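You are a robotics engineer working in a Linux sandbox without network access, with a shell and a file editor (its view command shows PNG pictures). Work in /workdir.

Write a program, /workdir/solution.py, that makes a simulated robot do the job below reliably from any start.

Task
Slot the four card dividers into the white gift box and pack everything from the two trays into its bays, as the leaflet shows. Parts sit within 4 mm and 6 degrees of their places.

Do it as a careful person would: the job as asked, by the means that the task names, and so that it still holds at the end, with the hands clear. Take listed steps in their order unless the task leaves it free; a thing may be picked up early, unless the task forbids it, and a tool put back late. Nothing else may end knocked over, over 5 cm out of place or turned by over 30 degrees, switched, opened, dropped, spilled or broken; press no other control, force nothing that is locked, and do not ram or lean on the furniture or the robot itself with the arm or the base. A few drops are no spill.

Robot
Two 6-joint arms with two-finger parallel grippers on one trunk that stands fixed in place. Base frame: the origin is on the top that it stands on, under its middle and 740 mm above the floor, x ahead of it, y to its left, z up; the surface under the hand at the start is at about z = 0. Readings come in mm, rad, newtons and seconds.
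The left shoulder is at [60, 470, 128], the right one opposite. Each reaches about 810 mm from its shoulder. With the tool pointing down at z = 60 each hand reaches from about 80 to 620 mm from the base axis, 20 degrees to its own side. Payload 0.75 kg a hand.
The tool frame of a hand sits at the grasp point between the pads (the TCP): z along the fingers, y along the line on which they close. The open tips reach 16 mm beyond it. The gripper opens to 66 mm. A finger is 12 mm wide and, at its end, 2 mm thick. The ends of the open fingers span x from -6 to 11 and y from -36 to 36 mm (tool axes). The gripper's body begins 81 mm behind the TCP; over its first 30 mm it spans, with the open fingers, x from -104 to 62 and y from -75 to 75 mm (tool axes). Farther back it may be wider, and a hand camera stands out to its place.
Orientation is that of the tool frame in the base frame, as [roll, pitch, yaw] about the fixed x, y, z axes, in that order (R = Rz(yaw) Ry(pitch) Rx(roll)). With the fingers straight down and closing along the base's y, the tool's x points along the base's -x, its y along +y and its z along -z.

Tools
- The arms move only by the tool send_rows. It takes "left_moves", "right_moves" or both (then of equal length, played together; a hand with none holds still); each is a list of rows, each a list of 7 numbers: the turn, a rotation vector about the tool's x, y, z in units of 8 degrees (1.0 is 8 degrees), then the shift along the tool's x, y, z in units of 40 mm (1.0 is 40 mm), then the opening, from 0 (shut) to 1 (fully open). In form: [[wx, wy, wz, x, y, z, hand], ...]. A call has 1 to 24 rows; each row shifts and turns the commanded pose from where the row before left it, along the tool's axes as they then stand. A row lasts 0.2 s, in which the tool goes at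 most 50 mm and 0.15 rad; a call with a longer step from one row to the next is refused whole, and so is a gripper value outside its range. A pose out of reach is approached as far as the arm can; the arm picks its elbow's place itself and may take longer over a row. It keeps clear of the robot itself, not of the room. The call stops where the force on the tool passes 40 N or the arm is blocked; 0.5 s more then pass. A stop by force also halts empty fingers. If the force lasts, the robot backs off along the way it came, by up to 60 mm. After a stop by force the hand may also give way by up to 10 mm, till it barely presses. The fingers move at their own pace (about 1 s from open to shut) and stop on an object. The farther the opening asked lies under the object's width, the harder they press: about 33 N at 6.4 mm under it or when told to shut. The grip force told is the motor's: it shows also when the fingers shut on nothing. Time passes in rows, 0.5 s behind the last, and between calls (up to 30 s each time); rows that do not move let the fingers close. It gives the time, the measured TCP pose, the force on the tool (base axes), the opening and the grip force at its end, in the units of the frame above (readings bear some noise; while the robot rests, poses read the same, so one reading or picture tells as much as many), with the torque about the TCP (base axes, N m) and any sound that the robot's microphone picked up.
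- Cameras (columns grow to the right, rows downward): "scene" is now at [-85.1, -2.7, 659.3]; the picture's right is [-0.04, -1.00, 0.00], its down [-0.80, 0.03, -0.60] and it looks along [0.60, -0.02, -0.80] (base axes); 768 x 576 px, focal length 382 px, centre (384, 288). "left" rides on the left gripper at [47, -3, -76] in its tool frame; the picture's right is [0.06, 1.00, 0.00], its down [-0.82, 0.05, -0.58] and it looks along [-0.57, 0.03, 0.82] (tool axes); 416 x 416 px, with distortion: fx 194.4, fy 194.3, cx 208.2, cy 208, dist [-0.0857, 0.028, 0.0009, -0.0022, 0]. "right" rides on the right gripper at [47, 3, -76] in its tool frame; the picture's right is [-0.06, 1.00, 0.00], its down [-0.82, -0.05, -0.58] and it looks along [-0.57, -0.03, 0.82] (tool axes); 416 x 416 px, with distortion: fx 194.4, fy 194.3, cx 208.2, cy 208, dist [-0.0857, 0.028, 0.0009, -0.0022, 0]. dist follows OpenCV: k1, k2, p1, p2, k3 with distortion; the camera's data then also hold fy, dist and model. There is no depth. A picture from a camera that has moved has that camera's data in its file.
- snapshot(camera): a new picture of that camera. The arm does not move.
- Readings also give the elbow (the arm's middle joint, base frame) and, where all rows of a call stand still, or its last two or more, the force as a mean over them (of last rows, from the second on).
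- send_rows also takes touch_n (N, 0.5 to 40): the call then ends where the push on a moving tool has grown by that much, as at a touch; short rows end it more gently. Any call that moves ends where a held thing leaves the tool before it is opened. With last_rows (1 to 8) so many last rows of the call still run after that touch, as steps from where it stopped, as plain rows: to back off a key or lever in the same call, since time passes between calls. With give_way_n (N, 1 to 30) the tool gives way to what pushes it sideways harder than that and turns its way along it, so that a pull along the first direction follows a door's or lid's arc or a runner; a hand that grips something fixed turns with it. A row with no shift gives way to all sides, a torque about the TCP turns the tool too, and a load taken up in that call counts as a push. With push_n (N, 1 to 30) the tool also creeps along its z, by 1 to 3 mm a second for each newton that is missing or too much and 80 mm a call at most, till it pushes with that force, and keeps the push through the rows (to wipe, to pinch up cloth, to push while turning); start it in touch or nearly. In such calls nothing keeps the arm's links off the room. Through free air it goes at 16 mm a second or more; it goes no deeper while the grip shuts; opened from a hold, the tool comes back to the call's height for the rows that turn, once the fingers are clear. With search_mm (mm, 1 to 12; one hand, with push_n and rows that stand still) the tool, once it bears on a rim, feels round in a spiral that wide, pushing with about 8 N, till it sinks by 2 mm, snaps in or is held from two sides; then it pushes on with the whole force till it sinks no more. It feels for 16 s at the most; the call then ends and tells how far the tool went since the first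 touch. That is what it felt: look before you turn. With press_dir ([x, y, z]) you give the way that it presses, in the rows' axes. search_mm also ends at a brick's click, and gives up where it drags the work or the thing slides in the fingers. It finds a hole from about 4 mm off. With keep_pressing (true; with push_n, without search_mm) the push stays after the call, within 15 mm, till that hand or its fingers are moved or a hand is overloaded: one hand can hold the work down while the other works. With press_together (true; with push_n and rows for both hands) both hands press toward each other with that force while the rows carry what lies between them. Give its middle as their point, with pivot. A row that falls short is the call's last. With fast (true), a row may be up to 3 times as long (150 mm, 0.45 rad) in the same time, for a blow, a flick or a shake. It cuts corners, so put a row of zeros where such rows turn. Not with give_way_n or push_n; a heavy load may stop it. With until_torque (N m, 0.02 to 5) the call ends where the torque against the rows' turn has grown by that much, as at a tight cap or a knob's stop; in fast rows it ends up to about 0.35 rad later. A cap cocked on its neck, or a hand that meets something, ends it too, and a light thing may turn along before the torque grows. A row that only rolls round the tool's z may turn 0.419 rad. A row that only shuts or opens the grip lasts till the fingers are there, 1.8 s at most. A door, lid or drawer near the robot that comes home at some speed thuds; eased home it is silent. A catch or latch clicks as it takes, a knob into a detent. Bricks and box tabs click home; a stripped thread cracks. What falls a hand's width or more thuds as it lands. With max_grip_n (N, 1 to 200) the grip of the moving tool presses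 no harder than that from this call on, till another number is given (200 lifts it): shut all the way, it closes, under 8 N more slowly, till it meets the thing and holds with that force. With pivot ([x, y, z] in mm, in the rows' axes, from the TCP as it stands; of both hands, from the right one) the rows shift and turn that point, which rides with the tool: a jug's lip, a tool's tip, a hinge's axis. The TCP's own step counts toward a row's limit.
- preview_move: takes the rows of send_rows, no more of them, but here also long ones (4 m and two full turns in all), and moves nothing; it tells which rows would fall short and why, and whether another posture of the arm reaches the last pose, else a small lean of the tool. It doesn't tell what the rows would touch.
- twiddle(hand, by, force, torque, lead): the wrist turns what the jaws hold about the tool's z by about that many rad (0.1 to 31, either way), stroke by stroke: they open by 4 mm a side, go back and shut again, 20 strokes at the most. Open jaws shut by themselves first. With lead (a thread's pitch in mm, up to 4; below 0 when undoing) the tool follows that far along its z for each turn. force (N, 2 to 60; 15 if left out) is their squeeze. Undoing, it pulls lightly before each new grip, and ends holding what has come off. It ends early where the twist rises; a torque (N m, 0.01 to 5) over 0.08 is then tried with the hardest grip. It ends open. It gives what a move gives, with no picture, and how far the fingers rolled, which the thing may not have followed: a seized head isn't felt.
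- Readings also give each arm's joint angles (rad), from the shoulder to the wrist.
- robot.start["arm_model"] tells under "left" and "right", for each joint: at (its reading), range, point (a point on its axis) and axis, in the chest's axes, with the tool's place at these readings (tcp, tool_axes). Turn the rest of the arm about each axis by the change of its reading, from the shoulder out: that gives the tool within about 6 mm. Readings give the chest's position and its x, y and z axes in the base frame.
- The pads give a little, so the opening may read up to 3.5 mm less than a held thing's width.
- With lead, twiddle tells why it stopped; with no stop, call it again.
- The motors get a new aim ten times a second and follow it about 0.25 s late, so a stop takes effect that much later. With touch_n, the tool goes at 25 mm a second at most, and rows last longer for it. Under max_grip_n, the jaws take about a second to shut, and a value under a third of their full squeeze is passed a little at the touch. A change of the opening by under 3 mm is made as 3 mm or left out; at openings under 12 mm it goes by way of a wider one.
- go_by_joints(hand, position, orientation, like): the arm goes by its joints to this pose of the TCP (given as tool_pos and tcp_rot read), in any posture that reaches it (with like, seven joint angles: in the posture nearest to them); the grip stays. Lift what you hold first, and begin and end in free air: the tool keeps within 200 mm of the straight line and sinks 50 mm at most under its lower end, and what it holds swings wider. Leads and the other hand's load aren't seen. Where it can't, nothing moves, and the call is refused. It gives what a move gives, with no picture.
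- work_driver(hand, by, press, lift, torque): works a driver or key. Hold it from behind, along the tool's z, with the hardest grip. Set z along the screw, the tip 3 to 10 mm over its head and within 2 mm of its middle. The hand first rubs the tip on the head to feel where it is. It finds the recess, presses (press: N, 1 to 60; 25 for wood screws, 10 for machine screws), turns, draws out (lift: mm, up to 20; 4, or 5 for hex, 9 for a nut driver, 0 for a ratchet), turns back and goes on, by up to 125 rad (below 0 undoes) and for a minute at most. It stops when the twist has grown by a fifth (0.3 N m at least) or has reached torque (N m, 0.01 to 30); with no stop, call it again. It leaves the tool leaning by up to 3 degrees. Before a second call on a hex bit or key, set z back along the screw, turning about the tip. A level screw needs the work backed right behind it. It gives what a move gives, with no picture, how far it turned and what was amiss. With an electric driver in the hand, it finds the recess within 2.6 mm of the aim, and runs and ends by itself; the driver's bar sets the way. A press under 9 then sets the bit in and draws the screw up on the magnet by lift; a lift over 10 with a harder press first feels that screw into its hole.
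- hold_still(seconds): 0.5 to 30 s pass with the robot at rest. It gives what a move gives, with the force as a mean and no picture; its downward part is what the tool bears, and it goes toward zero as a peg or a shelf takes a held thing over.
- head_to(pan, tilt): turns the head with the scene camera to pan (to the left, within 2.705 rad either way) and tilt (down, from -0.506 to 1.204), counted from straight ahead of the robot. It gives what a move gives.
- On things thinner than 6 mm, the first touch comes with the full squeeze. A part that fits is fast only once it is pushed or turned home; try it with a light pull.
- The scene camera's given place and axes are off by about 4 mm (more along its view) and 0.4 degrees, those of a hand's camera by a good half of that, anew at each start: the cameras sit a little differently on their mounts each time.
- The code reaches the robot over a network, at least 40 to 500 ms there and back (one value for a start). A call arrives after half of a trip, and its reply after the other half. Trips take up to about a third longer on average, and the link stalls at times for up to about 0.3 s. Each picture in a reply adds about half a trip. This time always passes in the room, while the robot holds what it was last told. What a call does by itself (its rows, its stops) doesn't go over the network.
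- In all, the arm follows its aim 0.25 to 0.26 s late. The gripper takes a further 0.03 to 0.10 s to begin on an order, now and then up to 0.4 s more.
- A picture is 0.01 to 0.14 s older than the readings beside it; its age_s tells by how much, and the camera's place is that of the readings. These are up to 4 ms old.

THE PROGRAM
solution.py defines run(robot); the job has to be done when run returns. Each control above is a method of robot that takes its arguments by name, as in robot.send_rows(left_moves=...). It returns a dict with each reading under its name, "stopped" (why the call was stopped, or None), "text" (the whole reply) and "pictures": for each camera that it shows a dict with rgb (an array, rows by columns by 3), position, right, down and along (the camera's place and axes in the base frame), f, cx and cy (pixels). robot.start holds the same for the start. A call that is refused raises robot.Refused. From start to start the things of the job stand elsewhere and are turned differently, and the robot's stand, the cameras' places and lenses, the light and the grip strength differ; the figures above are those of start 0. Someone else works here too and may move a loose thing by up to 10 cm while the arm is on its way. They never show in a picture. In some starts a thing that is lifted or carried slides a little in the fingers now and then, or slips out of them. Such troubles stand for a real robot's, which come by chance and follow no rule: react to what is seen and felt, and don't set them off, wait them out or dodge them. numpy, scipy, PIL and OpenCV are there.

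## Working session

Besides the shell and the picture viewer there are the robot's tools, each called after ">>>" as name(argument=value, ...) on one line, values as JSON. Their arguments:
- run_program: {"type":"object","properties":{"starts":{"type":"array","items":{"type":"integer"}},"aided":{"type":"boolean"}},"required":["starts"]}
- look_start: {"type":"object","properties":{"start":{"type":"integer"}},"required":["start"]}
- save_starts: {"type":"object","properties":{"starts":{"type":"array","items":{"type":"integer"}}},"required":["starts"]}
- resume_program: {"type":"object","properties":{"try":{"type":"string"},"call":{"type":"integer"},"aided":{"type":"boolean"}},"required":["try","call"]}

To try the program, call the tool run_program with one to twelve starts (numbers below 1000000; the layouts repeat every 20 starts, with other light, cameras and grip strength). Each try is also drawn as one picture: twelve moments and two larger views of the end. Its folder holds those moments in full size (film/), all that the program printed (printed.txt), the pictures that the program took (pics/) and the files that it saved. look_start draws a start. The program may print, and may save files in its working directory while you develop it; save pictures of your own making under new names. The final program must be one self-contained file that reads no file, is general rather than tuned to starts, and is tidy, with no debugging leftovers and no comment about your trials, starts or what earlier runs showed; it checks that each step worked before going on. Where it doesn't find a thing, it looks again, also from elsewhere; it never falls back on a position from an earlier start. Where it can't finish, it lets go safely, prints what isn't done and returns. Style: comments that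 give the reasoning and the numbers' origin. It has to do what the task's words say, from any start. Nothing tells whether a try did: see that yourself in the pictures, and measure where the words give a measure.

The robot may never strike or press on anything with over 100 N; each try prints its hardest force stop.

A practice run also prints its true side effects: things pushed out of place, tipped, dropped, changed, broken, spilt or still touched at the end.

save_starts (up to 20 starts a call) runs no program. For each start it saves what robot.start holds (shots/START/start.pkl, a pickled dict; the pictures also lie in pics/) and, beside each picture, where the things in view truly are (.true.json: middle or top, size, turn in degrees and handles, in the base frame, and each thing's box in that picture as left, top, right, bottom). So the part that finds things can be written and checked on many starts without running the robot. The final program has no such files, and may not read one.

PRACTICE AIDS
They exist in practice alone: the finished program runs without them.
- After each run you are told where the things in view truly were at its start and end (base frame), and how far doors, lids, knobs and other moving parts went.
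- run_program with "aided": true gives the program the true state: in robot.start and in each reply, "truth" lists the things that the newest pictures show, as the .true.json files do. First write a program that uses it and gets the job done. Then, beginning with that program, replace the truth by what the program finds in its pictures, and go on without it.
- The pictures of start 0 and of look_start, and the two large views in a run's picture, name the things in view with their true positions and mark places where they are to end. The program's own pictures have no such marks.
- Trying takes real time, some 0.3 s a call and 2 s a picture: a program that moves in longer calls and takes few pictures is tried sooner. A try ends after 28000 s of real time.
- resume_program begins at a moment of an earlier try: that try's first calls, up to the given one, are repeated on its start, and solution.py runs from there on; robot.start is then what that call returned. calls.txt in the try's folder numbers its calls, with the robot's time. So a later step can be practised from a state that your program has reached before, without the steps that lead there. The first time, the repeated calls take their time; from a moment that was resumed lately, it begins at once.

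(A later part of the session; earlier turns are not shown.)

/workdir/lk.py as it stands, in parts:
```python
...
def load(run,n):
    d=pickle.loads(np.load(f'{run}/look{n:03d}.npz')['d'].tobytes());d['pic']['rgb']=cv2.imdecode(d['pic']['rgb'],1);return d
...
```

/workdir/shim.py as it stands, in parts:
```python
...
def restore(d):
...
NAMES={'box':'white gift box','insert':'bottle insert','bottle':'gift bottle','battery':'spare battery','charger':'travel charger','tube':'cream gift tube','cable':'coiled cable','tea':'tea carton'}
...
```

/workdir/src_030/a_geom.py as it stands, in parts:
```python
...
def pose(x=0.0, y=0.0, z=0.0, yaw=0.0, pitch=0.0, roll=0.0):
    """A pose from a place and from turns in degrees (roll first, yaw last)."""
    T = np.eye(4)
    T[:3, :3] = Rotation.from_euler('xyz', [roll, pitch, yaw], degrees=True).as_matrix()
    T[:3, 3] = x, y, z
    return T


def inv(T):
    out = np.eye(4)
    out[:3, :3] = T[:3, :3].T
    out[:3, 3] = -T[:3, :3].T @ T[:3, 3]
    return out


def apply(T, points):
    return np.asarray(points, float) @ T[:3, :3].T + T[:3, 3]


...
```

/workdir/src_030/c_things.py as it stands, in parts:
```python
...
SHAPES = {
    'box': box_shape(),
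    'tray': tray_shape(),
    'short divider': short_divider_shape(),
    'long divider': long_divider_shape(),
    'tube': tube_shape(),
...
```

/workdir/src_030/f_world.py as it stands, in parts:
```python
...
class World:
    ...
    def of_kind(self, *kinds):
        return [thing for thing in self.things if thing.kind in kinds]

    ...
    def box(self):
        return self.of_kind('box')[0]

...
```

```bash
cd /workdir && cat sm.sh ed.py build.py shim.py drops.py; ls; ls tries 2>/dev/null | tail -15
```

```text
# sm.sh run start [n]: short story of a run, repeated lines left out
grep -E "==|TROUBLE|SEEK|RECOV|route .* None|PLACED|EASED|EVENT|STEP|STOPPED" runs/$1_start$2/log.txt | grep -v "== ease" | sed -E 's/ +/ /g; s/ [0-9]+s\]/]/; s/grip \[[^]]*\]//' | cut -c1-150 | awk '{k=$2 $3 $4 $5; if (c[k]++<2) print}' | head -${3:-40}
def sub(f,a,b):
    import glob
    f=glob.glob('/workdir/src/%s_*.py'%f)[0] if len(f)==1 else f
    s=open(f).read(); assert s.count(a)==1,(f,a,s.count(a)); open(f,'w').write(s.replace(a,b))
def cut(f,a,b,new):
    import glob
    f=glob.glob('/workdir/src/%s_*.py'%f)[0] if len(f)==1 else f
    s=open(f).read();i=s.index(a);j=s.index(b,i) if b else len(s);open(f,'w').write(s[:i]+new+s[j:])
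import sys,glob
src=''.join(open(f).read() for f in sorted(glob.glob('/workdir/src/[a-z]_*.py')))
for f in sys.argv[1:]: src+='\n\n'+open(f).read()
open('/workdir/solution.py','w').write(src)
compile(src,'solution.py','exec')
# ---- development shim
import pickle, time, traceback, functools
np.set_printoptions(precision=1, suppress=True, linewidth=200)
LOG=open('log.txt','w');CALLS=[0];NOW=[0.0];LOOKS=[];TRUTH=[None];RIG=[None]
def log(*a): print('[%d %.0fs]'%(CALLS[0],NOW[0]),*a,file=LOG,flush=True)
class Counting:
    def __init__(s,r): s.r=r;s.start=r.start;s.Refused=r.Refused
    def __getattr__(s,n):
        f=getattr(s.r,n)
        def g(**k):
            CALLS[0]+=1;r=f(**k);NOW[0]=r.get('t',NOW[0])
            if n=='snapshot': TRUTH[0]=r.get('truth')
            if n!='snapshot' and not r.get('stopped') is None: log('STOPPED',r['stopped'])
            if r.get('heard'): log('SOUND',r['heard'])
            return r
        return g
def state(w,full=False):
    d=dict(arms=[{k:(v.copy() if hasattr(v,'copy') else v) for k,v in vars(a).items()} for a in w.arms],head=w.head.copy(),
      things=[dict({k:v for k,v in vars(t).items() if k not in('shape','holder','tried')},grip=t.grip and dict(vars(t.grip)),holder=None if t.holder is None else t.holder.side if isinstance(t.holder,Arm) else w.things.index(t.holder)) for t in w.things],
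      tints={None if k is None else k.side:v for k,v in w.tints.items()},calls=CALLS[0])
    d['doubt']=w.doubt.copy() if full else np.zeros(0)
    return d
def restore(d):
    w=World.__new__(World);w.arms=[]
    for v in d['arms']:
        a=Arm.__new__(Arm);vars(a).update({k:(x.copy() if hasattr(x,'copy') else x) for k,x in v.items()});w.arms.append(a)
    side={a.side:a for a in w.arms};w.head=d['head'];w.doubt=d['doubt'].copy();w.things=[]
    for v in d['things']:
        t=Thing(v['kind'],v['at']);vars(t).update(v);w.things.append(t)
        if t.grip: t.grip=Grip(**t.grip)
    for t in w.things: t.holder=side[t.holder] if isinstance(t.holder,str) else None if t.holder is None else w.things[t.holder]
    w.tints={side.get(k):v for k,v in d['tints'].items()}
    return w
def st6(T): return step_of(T)*[1,1,1,1/DEG,1/DEG,1/DEG]
_look=World.look;_agree=agreement;LAST={}
def agreement(view,outline,fit,number):
    if len(set(outline.body))>1: LAST.update(uv=outline.uv,fit=fit)
    return _agree(view,outline,fit,number)
def look(self,picture,arm,*a,**k):
    before=state(self,True);c0=self.camera(arm)[0].copy();v=_look(self,picture,arm,*a,**k);n=len(LOOKS);LOOKS.append(0)
    log('look',n,arm.side if arm else 'scene','fit %.2f innov %.1f %.2f'%(v.fit,*apart(c0,v.T)),' '.join('%s:%.2f'%(t.kind[:5],t.match) for t in self.things if t.points>25 and t.match<0.2)[:70])
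    pic=dict(picture,rgb=cv2.imencode('.png',np.asarray(picture['rgb']))[1])
    np.savez_compressed('look%03d.npz'%n,d=np.frombuffer(pickle.dumps(dict(before=before,after=state(self),pic=pic,arm=arm.side if arm else None,uv=LAST.get('uv'),fit=LAST.get('fit'),truth=TRUTH[0])),np.uint8))
    return v
World.look=look
NAMES={'box':'white gift box','insert':'bottle insert','bottle':'gift bottle','battery':'spare battery','charger':'travel charger','tube':'cream gift tube','cable':'coiled cable','tea':'tea carton'}
def true_off(w,thing):
    """true middle and believed middle in the box frame"""
    tr=TRUTH[0]
    if not tr: return ''
    tr=tr['things'] if isinstance(tr,dict) else tr
    c=[t for t in tr if t['name']==NAMES.get(thing.kind,thing.kind)];b=[t for t in tr if t['name']=='white gift box']
    if not c: return ''
    t=min(c,key=lambda t:np.linalg.norm(t['centre']-thing.middle));B=w.box.pose
    sh=(b[0]['centre']-w.box.middle)*[1,1,0] if b else 0
    return 'TRUE %s yaw %d tilt %d est %s'%(apply(inv(B),t['centre']-sh),(t['yaw']+(0 if thing.kind=='short divider' else 90)-yaw_of(B)+90)%180-90,t['tilt'],apply(inv(B),thing.middle))
def wrap(owner,name,before=None,after=None):
    f=getattr(owner,name) if owner else globals()[name]
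    @functools.wraps(f)
    def g(*a,**k):
        s=before(*a,**k) if before else None
        r=f(*a,**k)
        if after: after(r,s,*a,**k)
        return r
    setattr(owner,name,g) if owner else globals().update({name:g})
_ti=Trouble.__init__
Trouble.__init__=lambda s,m:(log('TROUBLE',m),_ti(s,m))[1]
wrap(World,'chase',lambda w,v,t,*d:(t.pose,t.match),lambda r,s,w,v,t,*d:r and log('CHASED',t.kind,'from %.2f by'%s[1],st6(inv(s[0])@t.pose)))
wrap(Rig,'follow',None,lambda r,s,rig,a,t,*d,**k:log(' follow',t.kind[:5],'%.2f/%d'%(t.match,t.points),'on %.2f'%(rig.world.support(rig.world.ground(t.middle),100) if rig.world.ground(t.middle) else 1),true_off(rig.world,t)))
wrap(None,'seek',lambda w,v,t,*a:(t.pose,t.match),lambda r,s,w,v,t,*a:log('SEEK',t.kind,'%.2f'%s[1],r is not None and st6(inv(s[0])@r)))
wrap(None,'examine',None,lambda r,s,w,v,t,g:log('examine',len(g),'%.2f'%r[0]))
wrap(None,'take',lambda rig,a,t,g:log('== take',t.kind,a.side,t.middle,'grip',g.tool[:3,3],Rotation.from_matrix((t.pose@g.tool@DOWN)[:3,:3]).as_euler('xyz',degrees=True),'w',g.width))
wrap(None,'seat_in_hand',lambda w,a,t,g:log('gripped',a.width,a.squeeze,st6(inv(t.pose@g.tool)@a.pose)))
wrap(Delivery,'plan',None,lambda r,s,d:log('release',st6(d.release),'bottom %.1f'%d.bottom(),'at',d.place.local[:3,3]))
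def _insp(r,s,d):
    z=lowest(*d.thing.body);log('inspect z %.1f'%z,'off',st6(inv(d.aim(z)@d.thing.local)@d.thing.pose),'miss %.1f'%d.miss(z),'slid %.1f'%d.slide_since(s),'inhand',st6(d.thing.local@d.thing.grip.tool)[[0,2,4]])
wrap(Delivery,'inspect',lambda d:d.thing.local,_insp)
wrap(Delivery,'let_go',None,lambda r,s,d:log('PLACED',d.thing.kind,'%.2f/%d'%(d.thing.match,d.thing.points),st6(inv(d.place.pose)@d.thing.pose)))
def _fing(r,s,rig,arm,opening,force=None):
    t=rig.held(arm)
    if TRUTH[0] and t and opening>0: rig.picture(arm);log(' opened',true_off(rig.world,t))
wrap(Rig,'fingers',None,_fing)
def _cp(rig,step,packed):
    n=PACKING.index(step);pickle.dump((state(rig.world,True),[rig.world.things.index(t) for t in packed]),open('cp%02d.pkl'%n,'wb'));log('CHECKPOINT',n)
wrap(None,'pack_step',_cp)
def _fin(r,s,rig):
    w=rig.world;rig.look(None)
    for t in w.things:
        if t.rides_on(w.box): log('FINAL',t.kind,st6(inv(w.box.pose)@t.pose),'%.2f'%t.match)
    pickle.dump(state(w,True),open('final.pkl','wb'))
wrap(None,'finish',None,_fin)
wrap(None,'route',lambda *a:time.process_time(),lambda r,s,*a:log('route %.1f s'%(time.process_time()-s),r and st6(r[2].local)))
wrap(None,'recover',lambda *a:time.process_time(),lambda r,s,rig,t,v:log('RECOVERED',t.kind,'%.0f s'%(time.process_time()-s),t.middle,'yaw %.0f tilt %.0f'%(yaw_of(t.pose),tilt_of(t.pose)),true_off(rig.world,t)))
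wrap(None,'ease',lambda rig,t,p:log('== ease',t.kind,st6(inv(p.pose)@t.pose)),lambda r,s,rig,t,p:log('EASED',t.kind,'%.2f/%d'%(t.match,t.points),st6(inv(p.pose)@t.pose)))
wrap(Rig,'drag',None,lambda r,s,rig,a,sh:log(' drag',sh,'went',r))
def _send(r,s,rig,arm,w,pace=0,force=None,**k):
    if force is not None: log('  force',np.array(force),'tip',apply(arm.pose,(0,0,TIP)))
wrap(Rig,'send',None,_send)
_run=run;RESUME=None;UNTIL=99
def run(robot):
    global take_stock,pack_step,Rig
    if RESUME:
        d,done=pickle.load(open('/workdir/runs/%s/cp%02d.pkl'%RESUME,'rb'));_ps=pack_step;CALLS[0]=d['calls']
        def init(rig,r):
            rig.robot=r;rig.world=restore(d);rig.arms=rig.world.arms;r.start=dict(r.start,pictures=pickle.load(open('/workdir/shots/0/start.pkl','rb'))['pictures'])
            for t in rig.world.things: t.shape=SHAPES[t.kind]
        Rig.__init__=init;take_stock=lambda rig:None
        def pack_step(rig,step,packed):
            n=PACKING.index(step)
            if n<RESUME[1]: packed[rig.world.things[done[n]]]=Place(rig.world.box,pose(step[1],step[2],FLOOR+step[3]))
            elif n<UNTIL: _ps(rig,step,packed)
    _run(Counting(robot))
wrap(None,'look_over',lambda *a:log('== look over'))
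# dev only: let things go in the air, to practise the recovery
PLANS=[[(16,-1),(8,None),(18,-1)],[(14,.3),(17,0),(13,.15)],[(8,0),(19,.15),(6,.3)],[(0,-1),(4,.15),(12,.4)],[(3,-1),(9,.15),(11,.3)],[(16,.2),(15,.5),(7,.1)]]
_full=list(PACKING);_run2=run;_ps2=pack_step;_take=take;DROP=[None];PLAN={}
def take(rig,arm,thing,grip):
    _take(rig,arm,thing,grip);f,DROP[0]=DROP[0],None
    if f is None: return
    if f>=0: rig.travel(arm,rig.above(arm,shifted(arm.pose,f*(rig.world.box.middle-arm.pose[:3,3])*(1,1,0)),CLEAR))
    rig.fingers(arm,grip.width+4);rig.fingers(arm,0);raise Trouble('EVENT dropped %s %s'%(thing.kind,f))
def pack_step(rig,step,packed):
    DROP[0]=PLAN[step]
    try: _ps2(rig,step,packed);log('STEP OK')
    except Trouble as e:
        log('STEP FAILED',e);finish(rig)
        for t in rig.world.things:
            if t.lost: rig.world.put(t,None,pose(2000,0),spread(1,1))
look_over=lambda *a:None
def run(robot):
    p=PLANS[int(np.argmin(np.abs(np.array([[319.9, 154.3, 328.3, -131.4], [309.9, 172.5, 332.1, -122.8], [332.2, 123.8, 332.0, -122.2], [333.9, 119.9, 314.3, -163.1], [326.4, 138.5, 340.6, -97.6], [325.9, 139.1, 341.2, -93.7], [329.2, 131.8, 324.1, -143.0], [324.1, 144.3, 337.8, -105.1], [312.8, 166.9, 276.7, -87.2], [328.9, 132.2, 323.0, -145.0], [362.2, 209.7, 336.6, -109.6], [312.7, 167.6, 329.0, -132.1], [312.4, 169.0, 342.0, -93.2], [326.1, 139.5, 335.2, -112.7], [327.5, 135.6, 342.4, -90.9], [325.8, 140.1, 336.2, -111.3], [354.8, 221.7, 328.3, -131.0], [317.2, 158.0, 323.5, -143.7], [337.1, 109.4, 312.1, -167.3], [313.4, 165.7, 335.0, -115.2]])-[*robot.start['left_tool_pos'][:2],*robot.start['right_tool_pos'][:2]]).sum(1)))%len(PLANS)]
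    PLAN.update({_full[n]:f for n,f in p});PACKING[:]=list(PLAN);log('PLAN',p);_run2(robot)
all
an1.py
an2.py
an3.py
an4.py
an5.py
an6.py
an7.py
an8.py
base.py
build.py
bundle.py
bx.py
cal7.pkl
cams.pkl
cams0.pkl
cams7.pkl
dev.py
drops.py
e40.py
e41.py
e50.py
e51.py
e52.py
e53.py
ed.py
ev.py
f1.txt
f2.txt
fake.py
fit7.pkl
fitb0.pkl
fitb7.pkl
fric.pkl
keepout.pkl
kin.py
lk.py
lk2.py
lm.py
lz.py
lz2.py
lz3.py
mont.py
o0.txt
o1.txt
o2.txt
pics
runs
rv.py
shapes_dev.py
shim.py
shots
sl.sh
sm.sh
solution.py
src
src_016
src_019
src_025
src_026
src_027
src_030
src_old
start0
t1.py
t10.py
t11.py
t12.py
t13.py
t14.py
t15.py
t16.py
t17.py
t18.py
t19.py
t2.py
t20.py
t21.py
t22.py
t23.py
t24.py
t25.py
t26.py
t27.py
t28.py
t29.py
t3.py
t30.py
t31.py
t32.py
t33.py
t34.py
t35.py
t4.py
t40.py
t41.py
t42.py
t43.py
t44.py
t45.py
t46.py
t5.py
t50.py
t51.py
t52.py
t53.py
t54.py
t55.py
t56.py
t57.py
t58.py
t59.py
t6.py
t60.py
t61.py
t62.py
t63.py
t64.py
t65.py
t66.py
t67.py
t68.py
t69.py
t7.py
t70.py
t71.py
t72.py
t73.py
t74.py
t75.py
t76.py
t77.py
t78.py
t8.py
t9.py
tl.py
v
x1.py
x2.py
x3.py
x4.py
x5.py
x6.py
x7.py
x8.py
zm.py
```

```bash
cd /workdir && for s in 25 33 39; do echo "--- $s"; grep -E "==|TROUBLE|SEEK|RECOV|route .* None|PLACED|EASED|STOPPED" runs/030_start$s/log.txt | grep -n -B8 -m1 "out of reach" | cut -c1-170; done; cat lk.py t72.py zm.py
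```

```text
--- 25
41-[819 1446s] == take comb right [ 413.2 -404.8   12.7] grip [ 0.  0. 25.] [-1.2  0.4 -3.5] w 27
42-[859 1509s] PLACED comb 0.88/180 [-0.7  0.7  0.5 -0.1  0.3 -0.6]
43-[860 1517s] == take cable left [313.9 180.9  12.8] grip [ 0.  0. 22.] [  0.6   0.4 -90.8] w 38
44-[888 1563s] PLACED cable 0.63/197 [-0.8 -0.   0.1  0.   0.1 -0.1]
45-[889 1570s] == take cable right [134.9  -0.8   9.1] grip [ 0.  0. 22.] [ 0.   0.1 89.9] w 38
46-[891 1574s] TROUBLE the cable is not where it should be
47-[895 1584s] SEEK cable 0.01 [ 8.5 50.9 -0.1 -0.  -0.1 -2.9]
48-[895 1584s] SEEK cable 0.01 [ 8.5 50.9 -0.1 -0.  -0.1 -2.9]
49:[900 1598s] TROUBLE the right arm was stopped: out of reach
--- 33
54-[1150 1873s] PLACED battery 0.83/170 [ 0.4 -0.3 -0.3 -0.   0.2  0.1]
55-[1151 1879s] == take battery left [276.5 365.5  35.3] grip [ 0.  0. 66.] [-0.4 -0.2  1.3] w 28
56-[1180 1920s] PLACED battery 0.93/112 [ 0.  -0.1 -0.1 -0.   0.   0.1]
57-[1181 1925s] == take battery right [135.   -0.2  31.9] grip [ 0.  0. 66.] [-0.   0.   0.1] w 28
58-[1194 1946s] STOPPED stopped in row 5 (right hand): the held thing left the tool; the commanded pose is now the measured one
59-[1194 1946s] TROUBLE the right arm was stopped: stopped in row 5 (right hand): the held thing left the tool; the commanded pose is now the measured one
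60-[1200 1956s] SEEK battery 0.92 False
61-[1200 1956s] SEEK battery 0.92 False
62:[1205 1969s] TROUBLE the right arm was stopped: out of reach
--- 39
9-[293 549s] == take long divider left [462.4 288.4  21.4] grip [ 0.   2.2 35.8] [ 0.3  8.5 92.2] w 3
10-[358 655s] PLACED long divider 0.88/499 [-0.6  0.  -0.2  0.1  0.  -0.1]
11-[359 666s] == take tube right [ 420.5 -230.3   17. ] grip [-24.    0.   23.5] [-0.2 -0.3  2.6] w 23.5
12-[386 711s] PLACED tube 0.88/106 [-0.7 -0.4 -0.  -0.   0.2  0.1]
13-[387 717s] == take tube left [133.5  -0.4  13.8] grip [-24.    0.   23.5] [-0.   0.2  0.1] w 23.5
14-[389 722s] TROUBLE the tube is not where it should be
15-[393 732s] SEEK tube 0.00 [-20.8 -60.8  -0.1  -0.   -0.2   7.3]
16-[393 732s] SEEK tube 0.00 [-20.8 -60.8  -0.1  -0.   -0.2   7.3]
17:[398 745s] TROUBLE the right arm was stopped: out of reach
"""lk.py run looks... : overlay montage"""
from dev import *
import dev
def load(run,n):
    d=pickle.loads(np.load(f'{run}/look{n:03d}.npz')['d'].tobytes());d['pic']['rgb']=cv2.imdecode(d['pic']['rgb'],1);return d
_s=open('/workdir/shim.py').read();exec(_s[_s.index('def state'):_s.index('_look=')]);CALLS=[0]
if __name__=='__main__':
    run=glob.glob('runs/'+sys.argv[1]+'*'+sys.argv[2])[0];ims=[];sc=float(sys.argv[3])
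    for n in sys.argv[4:]:
        raw=n.endswith('r');n=int(n.rstrip('r'));d=load(run,n);v=View(d['pic'])
        im=overlay(v,None if raw else d['uv'],d['fit'],2,rot=d['arm'] is not None,crop=None if d['arm'] else (130,130,650,450)).copy()
        im=cv2.resize(im,None,fx=sc/2,fy=sc/2,interpolation=cv2.INTER_AREA);cv2.putText(im,str(n),(5,20),0,0.7,(255,255,0),2);ims.append(im)
    save(ims,max(1,min(len(ims),int(1400//max(i.shape[1] for i in ims)))))
from lk import *
def cp(run,n):
    d,done=pickle.load(open('runs/%s/cp%02d.pkl'%(run,n),'rb'));w=restore(d);return w,[w.things[i] for i in done]
st=pickle.load(open('shots/0/start.pkl','rb'))
if __name__=='__main__':
  for run in sys.argv[1].split(','):
    for n in map(int,sys.argv[2:]):
        w,done=cp(run,n);kind,x,y,z=PACKING[n];place=Place(w.box,pose(x,y,FLOOR+z))
        thing=min((t for t in w.of_kind(kind) if t not in done),key=lambda t:apart(t.pose,w.box.pose)[0])
        arm,grip,stop=route(w,thing,place)
        if stop is not place: continue
        target=raised(place.pose,36);T=target@grip.tool;free=w.arms[arm is w.arms[0]]
        working=hand_bodies(T,grip.width)+hand_bodies(raised(T,60),grip.width);bodies=[(thing.shape,target)]+w.bodies(thing)+working[:4]
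        def info(a,X,b):
            v=View(st['pictures'][a.side]);v.T=X@a.mount;o=Outline(v,b,[0]);D=o.motion(v,b)[0][:,:3] if len(o.uv) else np.zeros((0,3));return len(D),D.T@D
        own=info(arm,T,bodies)[1];out=[]
        for yaw,pitch in itertools.product((30,60,90),(-25,-45)):
            for distance in range(220,460,30):
                X=viewpoint(free,apply(target,thing.shape.middle),-free.sign*yaw,pitch,distance);hand=hand_bodies(X,OPEN)
                if reaches(free,X,0) and apply(X,FINGERTIPS)[:,2].min()>105 and gap(hand,working,30)>=30:
                    k,I=info(free,X,bodies+hand);out.append('%d/%d/%d:%d z%.0f m%.0f'%(yaw,-pitch,distance,k,I[2,2],np.linalg.eigvalsh(I+own)[0]));break
        print(run[-2:],kind,arm.side,'own',np.diag(own).round(),' | '.join(out))
"""zm.py cols size run:look[:x,y,z[:half]] ... : crops around a base point"""
from lk import *
ims=[];S=int(sys.argv[2])
for a in sys.argv[3:]:
    a=a.split(':');run=glob.glob('runs/%s_start%s'%tuple(a[0].split('s')))[0];d=load(run,int(a[1]));w=restore(d['after']);arm=next((x for x in w.arms if x.side==d['arm']),None);v=w.view(d['pic'],arm);im=v.rgb
    if len(a)>2:
        c=v.project(np.array(eval(a[2]),float)).astype(int);h=int(a[3]) if len(a)>3 else 70;c=np.clip(c,h,np.array(im.shape[1::-1])-h);im=im[c[1]-h:c[1]+h,c[0]-h:c[0]+h]
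    im=cv2.resize(im[::-1,::-1] if arm else im,(S,S*im.shape[0]//im.shape[1]),interpolation=cv2.INTER_CUBIC);cv2.putText(im,':'.join(a[:2]),(5,16),0,0.5,(255,255,0),1);ims.append(im)
save(ims,int(sys.argv[1]))
```

```bash
cd /workdir && sed -n '/^\[895 /,+14p' runs/030_start25/log.txt | head -30 | cut -c1-150; sed -n '896,901p' runs/030_start25/calls.txt | cut -c1-400; cat dev.py | head -50; cat fake.py
```

```text
[895 1584s] look 277 scene fit 0.79 innov 0.2 0.04 cable:0.01
[895 1584s] SEEK cable 0.01 [ 8.5 50.9 -0.1 -0.  -0.1 -2.9]
[895 1584s] SEEK cable 0.01 [ 8.5 50.9 -0.1 -0.  -0.1 -2.9]
[897 1591s] look 278 right fit 0.60 innov 1.1 0.15 cable:0.01
[899 1596s] look 279 right fit 0.81 innov 0.6 0.20 cable:0.01
[900 1598s] TROUBLE the right arm was stopped: out of reach
[905 1607s] look 280 scene fit 0.79 innov 0.1 0.01 cable:0.01
[905 1607s] SEEK cable 0.01 [ 8.5 50.7 -0.1 -0.  -0.1 -3.2]
[905 1607s] SEEK cable 0.01 [ 8.5 50.7 -0.1 -0.  -0.1 -3.2]
[907 1614s] look 281 right fit 0.62 innov 0.8 0.11 cable:0.01
[909 1619s] look 282 right fit 0.80 innov 0.5 0.09 cable:0.01
[910 1621s] TROUBLE the right arm was stopped: out of reach
[915 1630s] look 283 scene fit 0.80 innov 0.1 0.01 cable:0.01
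[915 1630s] SEEK cable 0.01 [ 8.5 50.8 -0.1 -0.  -0.1 -3.1]
[915 1630s] SEEK cable 0.01 [ 8.5 50.8 -0.1 -0.  -0.1 -3.1]
896 1591.2 s send_rows
897 1591.5 s snapshot
898 1595.5 s send_rows
899 1595.7 s snapshot
900 1598.3 s send_rows
901 1599.7 s send_rows
import glob,pickle,json,sys,time
from PIL import Image
exec(compile(''.join(open(f).read() for f in sorted(glob.glob('/workdir/src/[a-y]_*.py'))),'all','exec'))
open('/workdir/all','w').write(''.join(open(f).read() for f in sorted(glob.glob('/workdir/src/[a-y]_*.py'))))
np.set_printoptions(precision=2, suppress=True, linewidth=170)
def loadpic(path):
    d=json.load(open(path.replace('.png','.json'))); d['rgb']=np.array(Image.open(path).convert('RGB')); return d
def overlay(view,ol,good=None,scale=3,crop=None,rot=False):
    im=cv2.resize(view.rgb,None,fx=scale,fy=scale,interpolation=cv2.INTER_CUBIC)
    if ol is not None:
      for i,p in enumerate(getattr(ol,'uv',ol)):
        g=1 if good is None else good[i]
        cv2.circle(im,tuple(int(k) for k in np.round(((p+0.5)*scale-0.5)*16)),int(12),(0,220,0) if g>0.4 else (255,0,0),-1,cv2.LINE_AA,4)
    if crop: im=im[crop[1]*scale:crop[3]*scale,crop[0]*scale:crop[2]*scale]
    return im[::-1,::-1] if rot else im
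def save(ims,cols,name='v/a.png'):
    h=max(i.shape[0] for i in ims);w=max(i.shape[1] for i in ims)
    W=np.zeros((h*((len(ims)+cols-1)//cols),w*cols,3),np.uint8)
    for k,i in enumerate(ims): W[(k//cols)*h:(k//cols)*h+i.shape[0],(k%cols)*w:(k%cols)*w+i.shape[1]]=i
    Image.fromarray(W).save(name)
def toolpose(r,side):
    T=np.eye(4);T[:3,3]=r[side+'_tool_pos'];T[:3,:3]=Rotation.from_euler('xyz',r[side+'_tcp_rot']).as_matrix();return T
def ortho(view,T,xr,yr,z,res=0.5,grid=10,lab=20):
    xs=np.arange(xr[1],xr[0],-res)-res/2; ys=np.arange(yr[1],yr[0],-res)-res/2
    X,Y=np.meshgrid(xs,ys,indexing='ij'); uv=view.project(apply(T,np.stack([X,Y,X*0+z],-1))).astype(np.float32)
    im=cv2.remap(view.rgb,uv,None,cv2.INTER_CUBIC)
    if grid:
        for x in range(int(np.ceil(xr[0]/grid))*grid,int(xr[1])+1,grid):
            for y in range(int(np.ceil(yr[0]/grid))*grid,int(yr[1])+1,grid):
                r,c=int(round((xr[1]-x)/res)),int(round((yr[1]-y)/res)); im[max(r-1,0):r+1,max(c-1,0):c+1]=(255,0,0) if x%50 or y%50 else (0,0,255)
        for x in range(int(np.ceil(xr[0]/lab))*lab,int(xr[1])+1,lab): cv2.putText(im,str(x),(0,int((xr[1]-x)/res)+4),0,0.4,(0,255,255),1)
        for y in range(int(np.ceil(yr[0]/lab))*lab,int(yr[1])+1,lab): cv2.putText(im,str(y),(int((yr[1]-y)/res)-12,12),0,0.4,(0,255,255),1)
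    return im
NAMES={'white gift box':'box','short divider':'short divider','long divider':'long divider','bottle insert':'insert','gift bottle':'bottle','spare battery':'battery','travel charger':'charger','cream gift tube':'tube','coiled cable':'cable','tea carton':'tea'}
def truth_world(s,things=None):
    W=[]
    for t in things or json.load(open(f'/workdir/shots/{s}/pics/000_scene.true.json'))['things']:
        k=NAMES[t['name']];yaw=t['yaw']+(0 if k=='short divider' else 90)
        T=pose(*t['centre'][:2],0 if k=='box' else 4,yaw);W.append([k,T])
        if k=='long divider': W.append(['tray',T@pose(-112.6,0.3,-4)])
        if k=='tea':
            B=T@pose(yaw=-90)
            W+=[['tray',B@pose(27,74.5,-4)],['dental kit',B@pose(100.5,62)],['comb',B@pose(100.5,12)],['cotton buds',B@pose(100.5,-38)],['towel',B@pose(-38.7,175.5)],['towel',B@pose(-38.7,105.5)]]
    return W
"""fake.py start [first last] [event...] : physics-free robot, for logic tests. events: k:move:dx:dy:yaw k:slip k:topple k:box:dx:dy:yaw k:tray:dx:dy:yaw"""
import sys,os,pickle,json,glob,time
S=int(sys.argv[1]);first,last=map(int,sys.argv[2:4]);events=[a.split(':') for a in sys.argv[4:]]
d=f'/workdir/runs/fake_start{S}';os.system(f'rm -rf {d};mkdir -p {d}');os.chdir(d)
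src=''.join(open(f).read() for f in sorted(glob.glob('/workdir/src/[a-z]_*.py')))+'\n\n'+open('/workdir/shim.py').read();open('all.py','w').write(src)
exec(compile(src,d+'/all.py','exec'))
_d=open('/workdir/dev.py').read();_N=NAMES;exec(_d[_d.index('NAMES='):]);W0=truth_world(S);NAMES=_N
class Fake:
    class Refused(Exception): pass
    def __init__(s):
        s.start=pickle.load(open(f'/workdir/shots/{S}/start.pkl','rb'));s.arms={k:Arm(k,s.start,0) for k in('left','right')};s.W=W0;s.t=0;s.rays={};s.held={}
        for a in s.arms.values(): a.cmd=a.reading;a.aim=a.q.copy()
        s.box=[w for w in s.W if w[0]=='box'][0];used=[]
        for k,x,y,z in PACKING[:first]:
            w=min((w for w in s.W if w[0]==k and not any(w is u for u in used)),key=lambda w:apart(w[1],s.box[1])[0]);used.append(w)
        s.pre=list(zip(used,PACKING))
    def reply(s,stopped=None):
        r=dict(stopped=stopped,t=s.t,text='')
        for k,a in s.arms.items():
            a.pose=T=a.chain(a.q)[0];r.update({k+'_tool_pos':T[:3,3].tolist(),k+'_tcp_rot':Rotation.from_matrix(T[:3,:3]).as_euler('xyz').tolist(),k+'_joint angles':np.insert(a.q,2,0).tolist(),k+'_gripper_width':a.width,k+'_gripper_force':10})
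            if k in s.held: s.held[k][0][1]=T@s.held[k][1]
        return r
    def go(s,a):
        aim=a.solve(a.cmd,a.aim)
        if aim is None: print('FAKE: no ik');return
        a.aim=aim;a.q=np.clip(a.q,aim-a.sag-a.stick,aim-a.sag+a.stick)
    def go_by_joints(s,hand,position,orientation,like):
        a=s.arms[hand];a.cmd=pose(*position,*np.array(orientation)[::-1]/DEG);s.go(a);return s.reply()
    def settle(s,w,up=None):
        sh=SHAPES[w[0]];ups=[(0,0,1)]+TOPPLED.get(w[0],[])
        up=up or max(ups,key=lambda u:(w[1][:3,:3]@u)[2]);m=apply(w[1],sh.middle)
        on=[v for v in s.W if v[0] in FURNITURE and (np.abs(apply(inv(v[1]),m))<SHAPES[v[0]].high)[:2].all()]
        G=type('G',(),{'level':lambda *a:FLOOR if on else 0})()
        w[1]=raised(laid(G,sh,w[1],up),16.5 if w[0]=='towel' and on and on[0][0]=='box' else 0)
    def event(s,a,k):
        for e in events:
            if int(e[0])!=STEP[0]: continue
            if e[1] in('move','tray') and not s.held and a.pose[2,3]<130 and a.width>30:
                w=min((w for w in s.W if w[0] not in FURNITURE),key=lambda w:np.linalg.norm(w[1][:2,3]-a.pose[:2,3]))
            elif e[1]=='box' and k in s.held and np.linalg.norm(a.pose[:2,3]-s.box[1][:2,3])<170: w=s.box
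            elif e[1] in('slip','topple') and k in s.held and lowest(SHAPES[s.held[k][0][0]],s.held[k][0][1])>25:
                w=s.held.pop(k)[0];a.width=0;s.settle(w,TOPPLED[w[0]][0] if e[1]=='topple' else None)
                if len(e)>2: w[1]=pose(float(e[2]),float(e[3]))@about(apply(w[1],SHAPES[w[0]].middle),pose(yaw=float(e[4])))@w[1];s.settle(w)
                events.remove(e);log('EVENT',e);return 'the held thing left the tool'
            elif e[1]=='slide' and k in s.held and a.pose[2,3]>120:
                s.held[k]=(s.held[k][0],pose(float(e[2]),0,float(e[3]),0,float(e[4]))@s.held[k][1]);events.remove(e);log('EVENT',e);return
            else: continue
            if e[1]=='tray': w=min((v for v in s.W if v[0]=='tray'),key=lambda v:apart(v[1],w[1])[0])
            M=pose(float(e[2]),float(e[3]))@about(w[1][:3,3],pose(yaw=float(e[4])));T=w[1]
            for v in s.W:
                if v is w or (w[0] in FURNITURE and v[1][2,3]<30 and (np.abs(apply(inv(T),v[1][:3,3]))<SHAPES[w[0]].high)[:2].all()): v[1]=M@v[1]
            if w[0] not in FURNITURE: s.settle(w)
            events.remove(e);log('EVENT',e);return
    def send_rows(s,max_grip_n=None,**k):
        (k,rows),=k.items();k=k.split('_')[0];a=s.arms[k];assert 1<=len(rows)<=24
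        p0=apply(a.pose,(4,0,TIP))
        for r in rows:
            assert np.linalg.norm(r[3:6])*40<=50 and np.linalg.norm(r[:3])*8*DEG<=0.15 and 0<=r[6]<=1
            a.cmd=a.cmd@twist(np.r_[np.array(r[3:6])*40,np.array(r[:3])*8*DEG]);s.go(a);s.t+=0.2
        s.reply();o=rows[-1][6]*66;p1=apply(a.pose,(4,0,TIP))
        for w in s.W:
            if abs(o-AJAR)<0.1 and w[0] not in FURNITURE and abs(p1[2]-p0[2])<4 and SHAPES[w[0]].distance(apply(inv(w[1]),p0+np.outer([0,10,20,30],[0,0,1])),1)<0.5: w[1]=shifted(w[1],(p1-p0)*(1,1,0))
        if k in s.held:
            if o>a.width+1: s.settle(s.held.pop(k)[0]);a.width=o
        elif o==0 and a.width>0:
            a.width=0
            for w in s.W:
                for g in GRIPS.get(w[0],[])+TURNING_GRIPS.get(w[0],[]):
                    e=step_of(inv(w[1]@g.tool)@a.pose)
                    if k not in s.held and np.linalg.norm(e[:3])<5 and (np.linalg.norm(e[3:])<0.1 or w[0]=='bottle' and abs(g.width-RIGW[0])<1): s.held[k]=(w,inv(a.pose)@w[1]);a.width=g.width-0.7
        else: a.width=o
        return s.reply(s.event(a,k))
    def snapshot(s,camera):
        p=dict(s.start['pictures'][camera]);v=View(p);h,w=v.rgb.shape[:2]
        if camera not in s.rays:
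            uv=np.stack(np.meshgrid(np.arange(w),np.arange(h)),-1).reshape(-1,1,2).astype(float);K=np.array([[v.f[0],0,v.centre[0]],[0,v.f[1],v.centre[1]],[0,0,1]])
            s.rays[camera]=unit(np.c_[cv2.undistortPoints(uv,K,v.dist)[:,0],np.ones(h*w)])
        T=v.T if camera=='scene' else s.arms[camera].pose@s.arms[camera].mount
        B=[(SHAPES[k],X) for k,X in s.W]+[b for a in s.arms.values() for b in hand_bodies(a.pose,a.width,FINGERS)[:2]]
        p['rgb']=cv2.GaussianBlur(np.clip(np.exp(cast(B,T[:3,3],s.rays[camera]@T[:3,:3].T)[2])-DARK,0,255).reshape(h,w,3),(0,0),0.7).astype(np.uint8)
        return dict(pictures={camera:p})
RIGW=[0];wrap(None,'take',lambda rig,a,t,g:RIGW.__setitem__(0,g.width));R=Fake();STEP=[-1];_ps=pack_step
def pack_step(rig,step,packed):
    n=PACKING.index(step)
    if n<first:
        w=R.pre[n][0];t=min(rig.world.of_kind(w[0]),key=lambda t:apart(t.pose,w[1])[0]);pl=Place(rig.world.box,pose(step[1],step[2],FLOOR+step[3]))
        w[1]=R.box[1]@pose(step[1],step[2],FLOOR+step[3]);rig.world.put(t,pl.holder,pl.local,spread(0.5,0.3));packed[t]=pl
    elif n<last: STEP[0]=n;_ps(rig,step,packed)
t0=time.time();run(R);print('took %.0f s'%(time.time()-t0),'calls',CALLS[0],'looks',len(LOOKS),'events left',events)
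print([(k,st6(inv(R.box[1])@T)[[0,1,2,5]]) for k,T in R.W if k not in FURNITURE and np.abs(apply(inv(R.box[1]),T[:3,3])).max()<125][-(last-first):] if 0 else '')
```

```bash
cd /workdir && cat ev.py t65.py; ls runs | tr '\n' ' ' | cut -c1-3000; ls runs/030_start30 | grep -v look | head -40
```

```text
"""ev.py run : true end offsets from the targets (aided runs: last look's truth)"""
import sys,glob,pickle,numpy as np,re
T={'short divider':[(0,81.3),(0,34.3),(0,-56.8)],'long divider':[(-27.5,0)],'bottle insert':[(-60.75,-92.65)],'gift bottle':[(-60.75,-108.75),(-60.75,-76.55)],'spare battery':[(33.25,-108.2),(33.25,-76.2)],'travel charger':[(-60.75,104.9),(-60.75,57.8)],'cream gift tube':[(33.25,104.9),(33.25,57.8)],'coiled cable':[(-60.75,10)],'tea carton':[(-60.75,-32.5)]}
S={'short divider':'sd','long divider':'ld','bottle insert':'ins','gift bottle':'bot','spare battery':'bat','travel charger':'chg','cream gift tube':'tube','coiled cable':'cab','tea carton':'tea'}
def rep(name,things,yaw=None):
    b=[t for t in things if t[0]=='white gift box'][0]
    if yaw is None: yaw=np.mean([t[2]+(0 if t[0]=='short divider' else 90) for t in things if 'divider' in t[0] or t is b]+[b[2]+90]*2)
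    a=np.radians(yaw);R=np.array([[np.cos(a),np.sin(a)],[-np.sin(a),np.cos(a)]]);out=[];worst=0
    for n in T:
      for q in T[n]:
        c=[(R@(np.array(t[1][:2])-b[1][:2])-q,t) for t in things if t[0]==n]
        if not c: out.append(S[n]+' ?');continue
        d,t=min(c,key=lambda x:np.linalg.norm(x[0]));dy=(t[2]+(0 if n=='short divider' else 90)-yaw+90)%180-90
        e=np.linalg.norm(d);worst=max(worst,e)
        if e>1.5 or abs(dy)>2.5 and S[n]!='bot': out.append('%s(%.1f,%.1f%s)%s'%(S[n],*d,' %d°'%round(dy) if abs(dy)>2.5 else '','!!' if e>4 else '!' if e>3 else ''))
    print(name,'worst %.1f'%worst,' '.join(out))
if __name__=='__main__':
  for run in sorted(glob.glob('runs/%s_start*'%sys.argv[1]),key=lambda s:int(s.split('start')[1])):
    f=sorted(glob.glob(run+'/look*.npz'))[-1];d=pickle.loads(np.load(f)['d'].tobytes());tr=d['truth']
    if not tr: continue
    tr=tr['things'] if isinstance(tr,dict) else tr
    L=[t for t in d['after']['things'] if t['kind']=='box'][0]['local']
    rep(run[5:],[(t['name'],np.array(t['centre']),t['yaw']) for t in tr],np.degrees(np.arctan2(L[1,0],L[0,0])))
"""t65.py kind runs... : true pose before opening and after the fingers are out"""
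import re,glob,numpy as np,sys
np.set_printoptions(precision=1,suppress=True)
V=lambda s:np.array([float(x) for x in re.findall(r'-?\d+\.?\d*',s)])
kind=sys.argv[1]
for f in sorted(sum((glob.glob('runs/%s_start*/log.txt'%r) for r in sys.argv[2:]),[])):
    for l in open(f):
        b=l.split('] ',1)[1]
        if b.startswith('== take'): cur=b[8:];side=re.search('left|right',b).group();n=0
        if b.startswith('release'): rel=V(b)
        if b.startswith(' follow') and 'TRUE' in b: last=V(b[b.index('TRUE'):])
        if b.startswith('inspect'): n+=1
        if b.startswith(' opened'): pre=last
        if b.startswith('PLACED '+kind) and rel[9]>1:
            print(f[5:16],side[0],'n',n,'rel z %.0f r%.0f p%.0f'%tuple(rel[[2,3,4]]),'at',rel[7:9],'pre',pre[:2],'(est-true',pre[5:7]-pre[:2],') post',last[[0,1,3]],'est-true',last[5:7]-last[:2])
003_start0 004_start0 005_start0 005_start19 006_start0 006_start19 006_start7 007_start0 007_start7 008_start0 008_start7 009_start0 009_start1 009_start2 009_start3 009_start4 009_start5 010_start2 010_start5 011_start2 012_start2 013_start2 014_start2 014_start5 014_start7 015_start2 015_start5 016_start0 016_start1 016_start10 016_start19 016_start3 016_start4 016_start6 016_start7 016_start8 016_start9 017_start1 017_start2 018_start1 018_start2 019_start3 019_start4 019_start5 019_start6 020_start5 021_start3 021_start4 021_start5 021_start6 022_start6 023_start6 025_start0 025_start10 025_start11 025_start12 025_start15 025_start17 025_start19 025_start7 025_start8 025_start9 026_start0 026_start1 026_start2 026_start3 026_start4 026_start5 027_start20 027_start21 027_start22 027_start23 027_start24 027_start25 027_start26 027_start27 027_start28 027_start29 028_start20 029_start20 030_start20 030_start25 030_start30 030_start31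 030_start32 030_start33 030_start34 030_start35 030_start36 030_start37 030_start38 030_start39 fake_start1 fake_start2 fake_start3 fake_start4 
calls.txt
cp00.pkl
cp01.pkl
cp02.pkl
cp03.pkl
cp04.pkl
cp05.pkl
cp06.pkl
cp07.pkl
cp08.pkl
cp09.pkl
cp10.pkl
cp11.pkl
cp12.pkl
cp13.pkl
cp14.pkl
cp15.pkl
cp16.pkl
cp17.pkl
cp18.pkl
cp19.pkl
film
film.png
final.pkl
log.txt
pics
printed.txt
solution.py
```

```bash
cd /workdir && cat > t80.py <<'EOF'
"""t80.py runs : mean true end offsets and estimate errors per place"""
from lk import *
from ev import T as TG
import collections
R=collections.defaultdict(list)
for run in sorted(sum((glob.glob('runs/%s_start*'%r) for r in sys.argv[1:]),[])):
    f=sorted(glob.glob(run+'/look*.npz'),key=lambda s:int(s.split('look')[1][:-4]))[-1];d=pickle.loads(np.load(f)['d'].tobytes());tr=d['truth']
    if not tr: continue
    tr=tr['things'] if isinstance(tr,dict) else tr
    w=restore(d['after']);B=w.box.pose.copy();b=[t for t in tr if t['name']=='white gift box'][0];Bt=B.copy();Bt[:2,3]=b['centre'][:2]
    for n in TG:
        for q in TG[n]:
            c=[apply(inv(Bt),t['centre']) for t in tr if t['name']==n]
            if not c: continue
            p=min(c,key=lambda p:np.linalg.norm(p[:2]-q))
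            e=min((apply(inv(B),t.middle) for t in w.of_kind(NAMES[n])),key=lambda p:np.linalg.norm(p[:2]-q))
            if np.linalg.norm(p[:2]-q)<6 and np.linalg.norm(e[:2]-q)<6: R[n,q].append(np.r_[p[:2]-q,p[2],e-p])
for k,v in R.items():
    v=np.array(v);print('%-16s%-18s n%d true'%(k[0],k[1],len(v)),v[:,:3].mean(0),'sd',v[:,:3].std(0),'max %.1f'%np.linalg.norm(v[:,:2],axis=1).max(),'est-true',v[:,3:].mean(0),'sd',v[:,3:5].std(0))
print(SHAPES['tube'].middle)
EOF
export OMP_NUM_THREADS=1 OPENBLAS_NUM_THREADS=1; python3 t80.py 027 030
```

```text
short divider   (0, 81.3)          n22 true [-0.45 -0.11 22.02] sd [0.54 0.61 0.21] max 1.6 est-true [0.43 0.17 0.22] sd [0.55 0.47]
short divider   (0, 34.3)          n22 true [-0.17  0.01 21.98] sd [0.45 0.51 0.17] max 1.3 est-true [0.1  0.22 0.05] sd [0.49 0.51]
short divider   (0, -56.8)         n22 true [ 0.   -0.04 21.88] sd [0.58 0.47 0.14] max 1.4 est-true [ 0.11 -0.11  0.05] sd [0.55 0.56]
long divider    (-27.5, 0)         n21 true [-0.06 -0.17 21.86] sd [0.45 0.39 0.15] max 1.3 est-true [0.43 0.47 0.32] sd [0.52 0.56]
cream gift tube (33.25, 104.9)     n18 true [-2.14 -0.53 18.19] sd [1.08 1.59 0.21] max 4.8 est-true [ 0.57  0.29 -0.69] sd [0.58 0.55]
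bottle insert   (-60.75, -92.65)   n17 true [ 0.14 -0.23 18.64] sd [0.99 0.6  0.08] max 2.3 est-true [0.01 0.34 0.26] sd [0.69 0.41]
gift bottle     (-60.75, -108.75)  n15 true [ 0.1   0.15 45.61] sd [1.14 0.76 0.09] max 2.6 est-true [-0.18 -0.09  0.41] sd [0.66 0.48]
gift bottle     (-60.75, -76.55)   n15 true [ 0.28 -0.4  45.66] sd [0.94 0.63 0.08] max 2.3 est-true [-0.13 -0.13  0.4 ] sd [0.6  0.37]
spare battery   (33.25, -108.2)    n16 true [ 0.03 -0.65 35.9 ] sd [0.57 0.85 0.14] max 2.2 est-true [ 1.32 -0.49 -0.57] sd [0.77 0.43]
spare battery   (33.25, -76.2)     n15 true [ 0.11 -1.3  35.96] sd [0.92 0.57 0.11] max 2.8 est-true [ 0.09 -0.52 -0.21] sd [0.63 0.76]
travel charger  (-60.75, 104.9)    n17 true [-0.15 -0.8  15.94] sd [1.29 0.85 0.2 ] max 3.5 est-true [-0.02  0.63  0.04] sd [0.73 0.45]
travel charger  (-60.75, 57.8)     n17 true [-0.09 -0.37 15.87] sd [1.16 0.79 0.15] max 2.6 est-true [-0.07  0.19  0.1 ] sd [0.36 0.57]
cream gift tube (33.25, 57.8)      n17 true [-1.87 -0.17 17.6 ] sd [1.16 0.94 2.12] max 4.6 est-true [ 0.59  0.28 -0.44] sd [0.56 0.5 ]
coiled cable    (-60.75, 10)       n16 true [ 0.33  0.24 12.8 ] sd [0.83 1.02 0.11] max 2.8 est-true [-0.2   0.39  0.3 ] sd [0.4  0.44]
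tea carton      (-60.75, -32.5)    n16 true [ 0.08  0.18 18.73] sd [0.82 1.11 0.08] max 2.6 est-true [0.01 0.03 0.17] sd [0.51 0.45]
[-0.78  0.   13.84]
```

```bash
cd /workdir && cat t78.py; python3 t78.py; for s in 31 36 37; do cat runs/030_start$s/printed.txt; done
```

```text
import glob,re,collections
takes=collections.Counter();n=0
for f in sorted(glob.glob('runs/0[123]*_start*/log.txt')):
    if '026_' in f: continue
    cur=None;k=0
    for l in open(f):
        if '== take' in l: cur=re.search(r'== take ([a-z ]+?) (left|right)',l);cur=cur and cur[1]
        if ' gripped' in l: takes[cur]+=1;k+=1;g=re.match(r'\[(\d+) (\d+)s',l)
        if 'STOPPED' in l and 'left the tool' in l:
            m=re.match(r'\[(\d+) (\d+)s.*row (\d+)',l);print(f[5:-8],cur,'take#',k,'calls after',int(m[1])-int(g[1]),'s',int(m[2])-int(g[2]),'row',m[3])
print(sum(takes.values()))
016_start1 None take# 12 calls after 2 s 4 row 5
016_start1 None take# 19 calls after 1 s 3 row 7
016_start6 None take# 8 calls after 2 s 4 row 4
016_start9 None take# 23 calls after 2 s 4 row 5
016_start9 None take# 24 calls after 1 s 3 row 7
018_start1 battery take# 20 calls after 1 s 3 row 7
021_start6 cotton buds take# 14 calls after 2 s 4 row 6
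025_start12 charger take# 9 calls after 1 s 3 row 7
025_start12 towel take# 20 calls after 3 s 8 row 6
027_start28 dental kit take# 13 calls after 74 s 162 row 7
030_start25 cotton buds take# 14 calls after 2 s 5 row 6
030_start31 charger take# 8 calls after 3 s 7 row 10
030_start33 battery take# 24 calls after 2 s 4 row 5
030_start36 tube take# 6 calls after 3 s 6 row 6
1140
Stopped: no hand can take the tube to its place. Not packed: tube, tube, charger, charger, insert, dental kit, cotton buds, comb, cable, tea, towel, towel, battery, battery, bottle, bottle.
Stopped: no hand can take the long divider to its place. Not packed: long divider, tube, tube, charger, charger, insert, dental kit, cotton buds, comb, cable, tea, towel, towel, battery, battery, bottle, bottle.
```

View /workdir/start0/pics/000_scene.png

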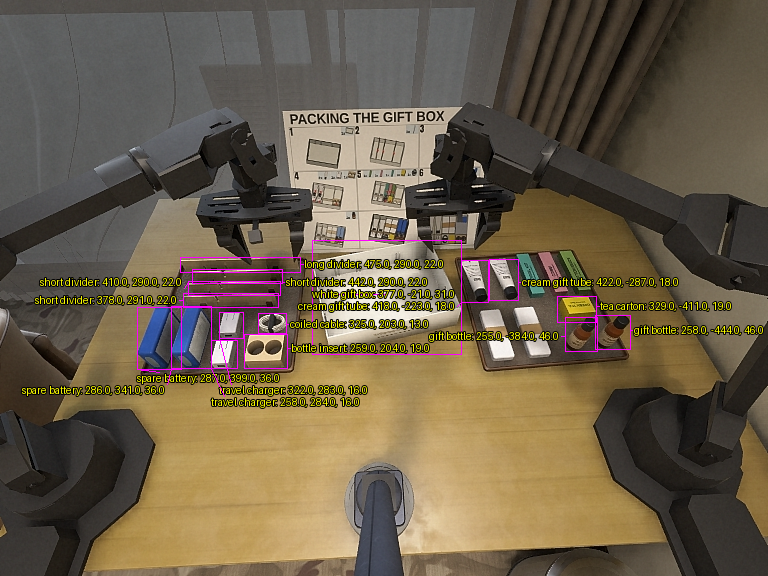

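```bash
cd /workdir && sed -n '/== take long divider/,$p' runs/030_start37/log.txt | grep -v " look " | head -32 | cut -c1-190
```

```text
[267 459s] == take long divider left [471.7 277.3  21.9] grip [ 0.   2.2 35.8] [ 0.3  8.5 89.2] w 3
[269 463s]  follow long  0.97/376 on 0.88 TRUE [200.7 321.1  21.1] yaw -2 tilt 2 est [201.3 321.5  20.9]
[273 468s]  follow long  0.98/391 on 0.92 TRUE [200.7 321.1  21.1] yaw -2 tilt 2 est [201.5 321.6  21. ]
[277 474s]  follow long  0.97/165 on 0.85 TRUE [200.8 321.1  21.1] yaw -2 tilt 2 est [201.6 321.6  20.9]
[278 476s] gripped 1.9 27.9 [-1.2  0.8  0.9  1.5  0.2  0.1]
[280 480s] release [0. 0. 0. 0. 0. 0.] bottom 3.9 at [-27.5   0.    4. ]
[282 488s] TROUBLE the long divider is not in the hand
[289 502s] SEEK long divider 0.97 False
[289 502s] SEEK long divider 0.97 [ 224.4  114.2 -106.3   -0.2    0.5   13.6]
[295 517s] examine 2 0.00
[295 517s] examine 24 0.00
[301 558s] examine 2 0.00
[301 558s] examine 24 0.75
[301 558s] RECOVERED long divider 134 s [538.   19.5   1.5] yaw 174 tilt 90 TRUE [-18.7 -13.   54. ] yaw -52 tilt 95 est [254.8  59.8   1. ]
[301 558s] route 0.0 s None
[301 558s] TROUBLE no hand can take the long divider to its place
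[306 600s] route 0.0 s None
[306 600s] TROUBLE no hand can take the long divider to its place
[309 602s] route 0.0 s None
[309 602s] TROUBLE no hand can take the long divider to its place
[312 605s] route 0.0 s None
[312 605s] TROUBLE no hand can take the long divider to its place
[315 608s] route 0.0 s None
[315 608s] TROUBLE no hand can take the long divider to its place
[318 611s] route 0.0 s None
[318 611s] TROUBLE no hand can take the long divider to its place
[321 614s] route 0.0 s None
[321 614s] TROUBLE no hand can take the long divider to its place
[324 617s] route 0.0 s None
[324 617s] TROUBLE no hand can take the long divider to its place
[327 620s] route 0.0 s None
[327 620s] TROUBLE no hand can take the long divider to its place
```

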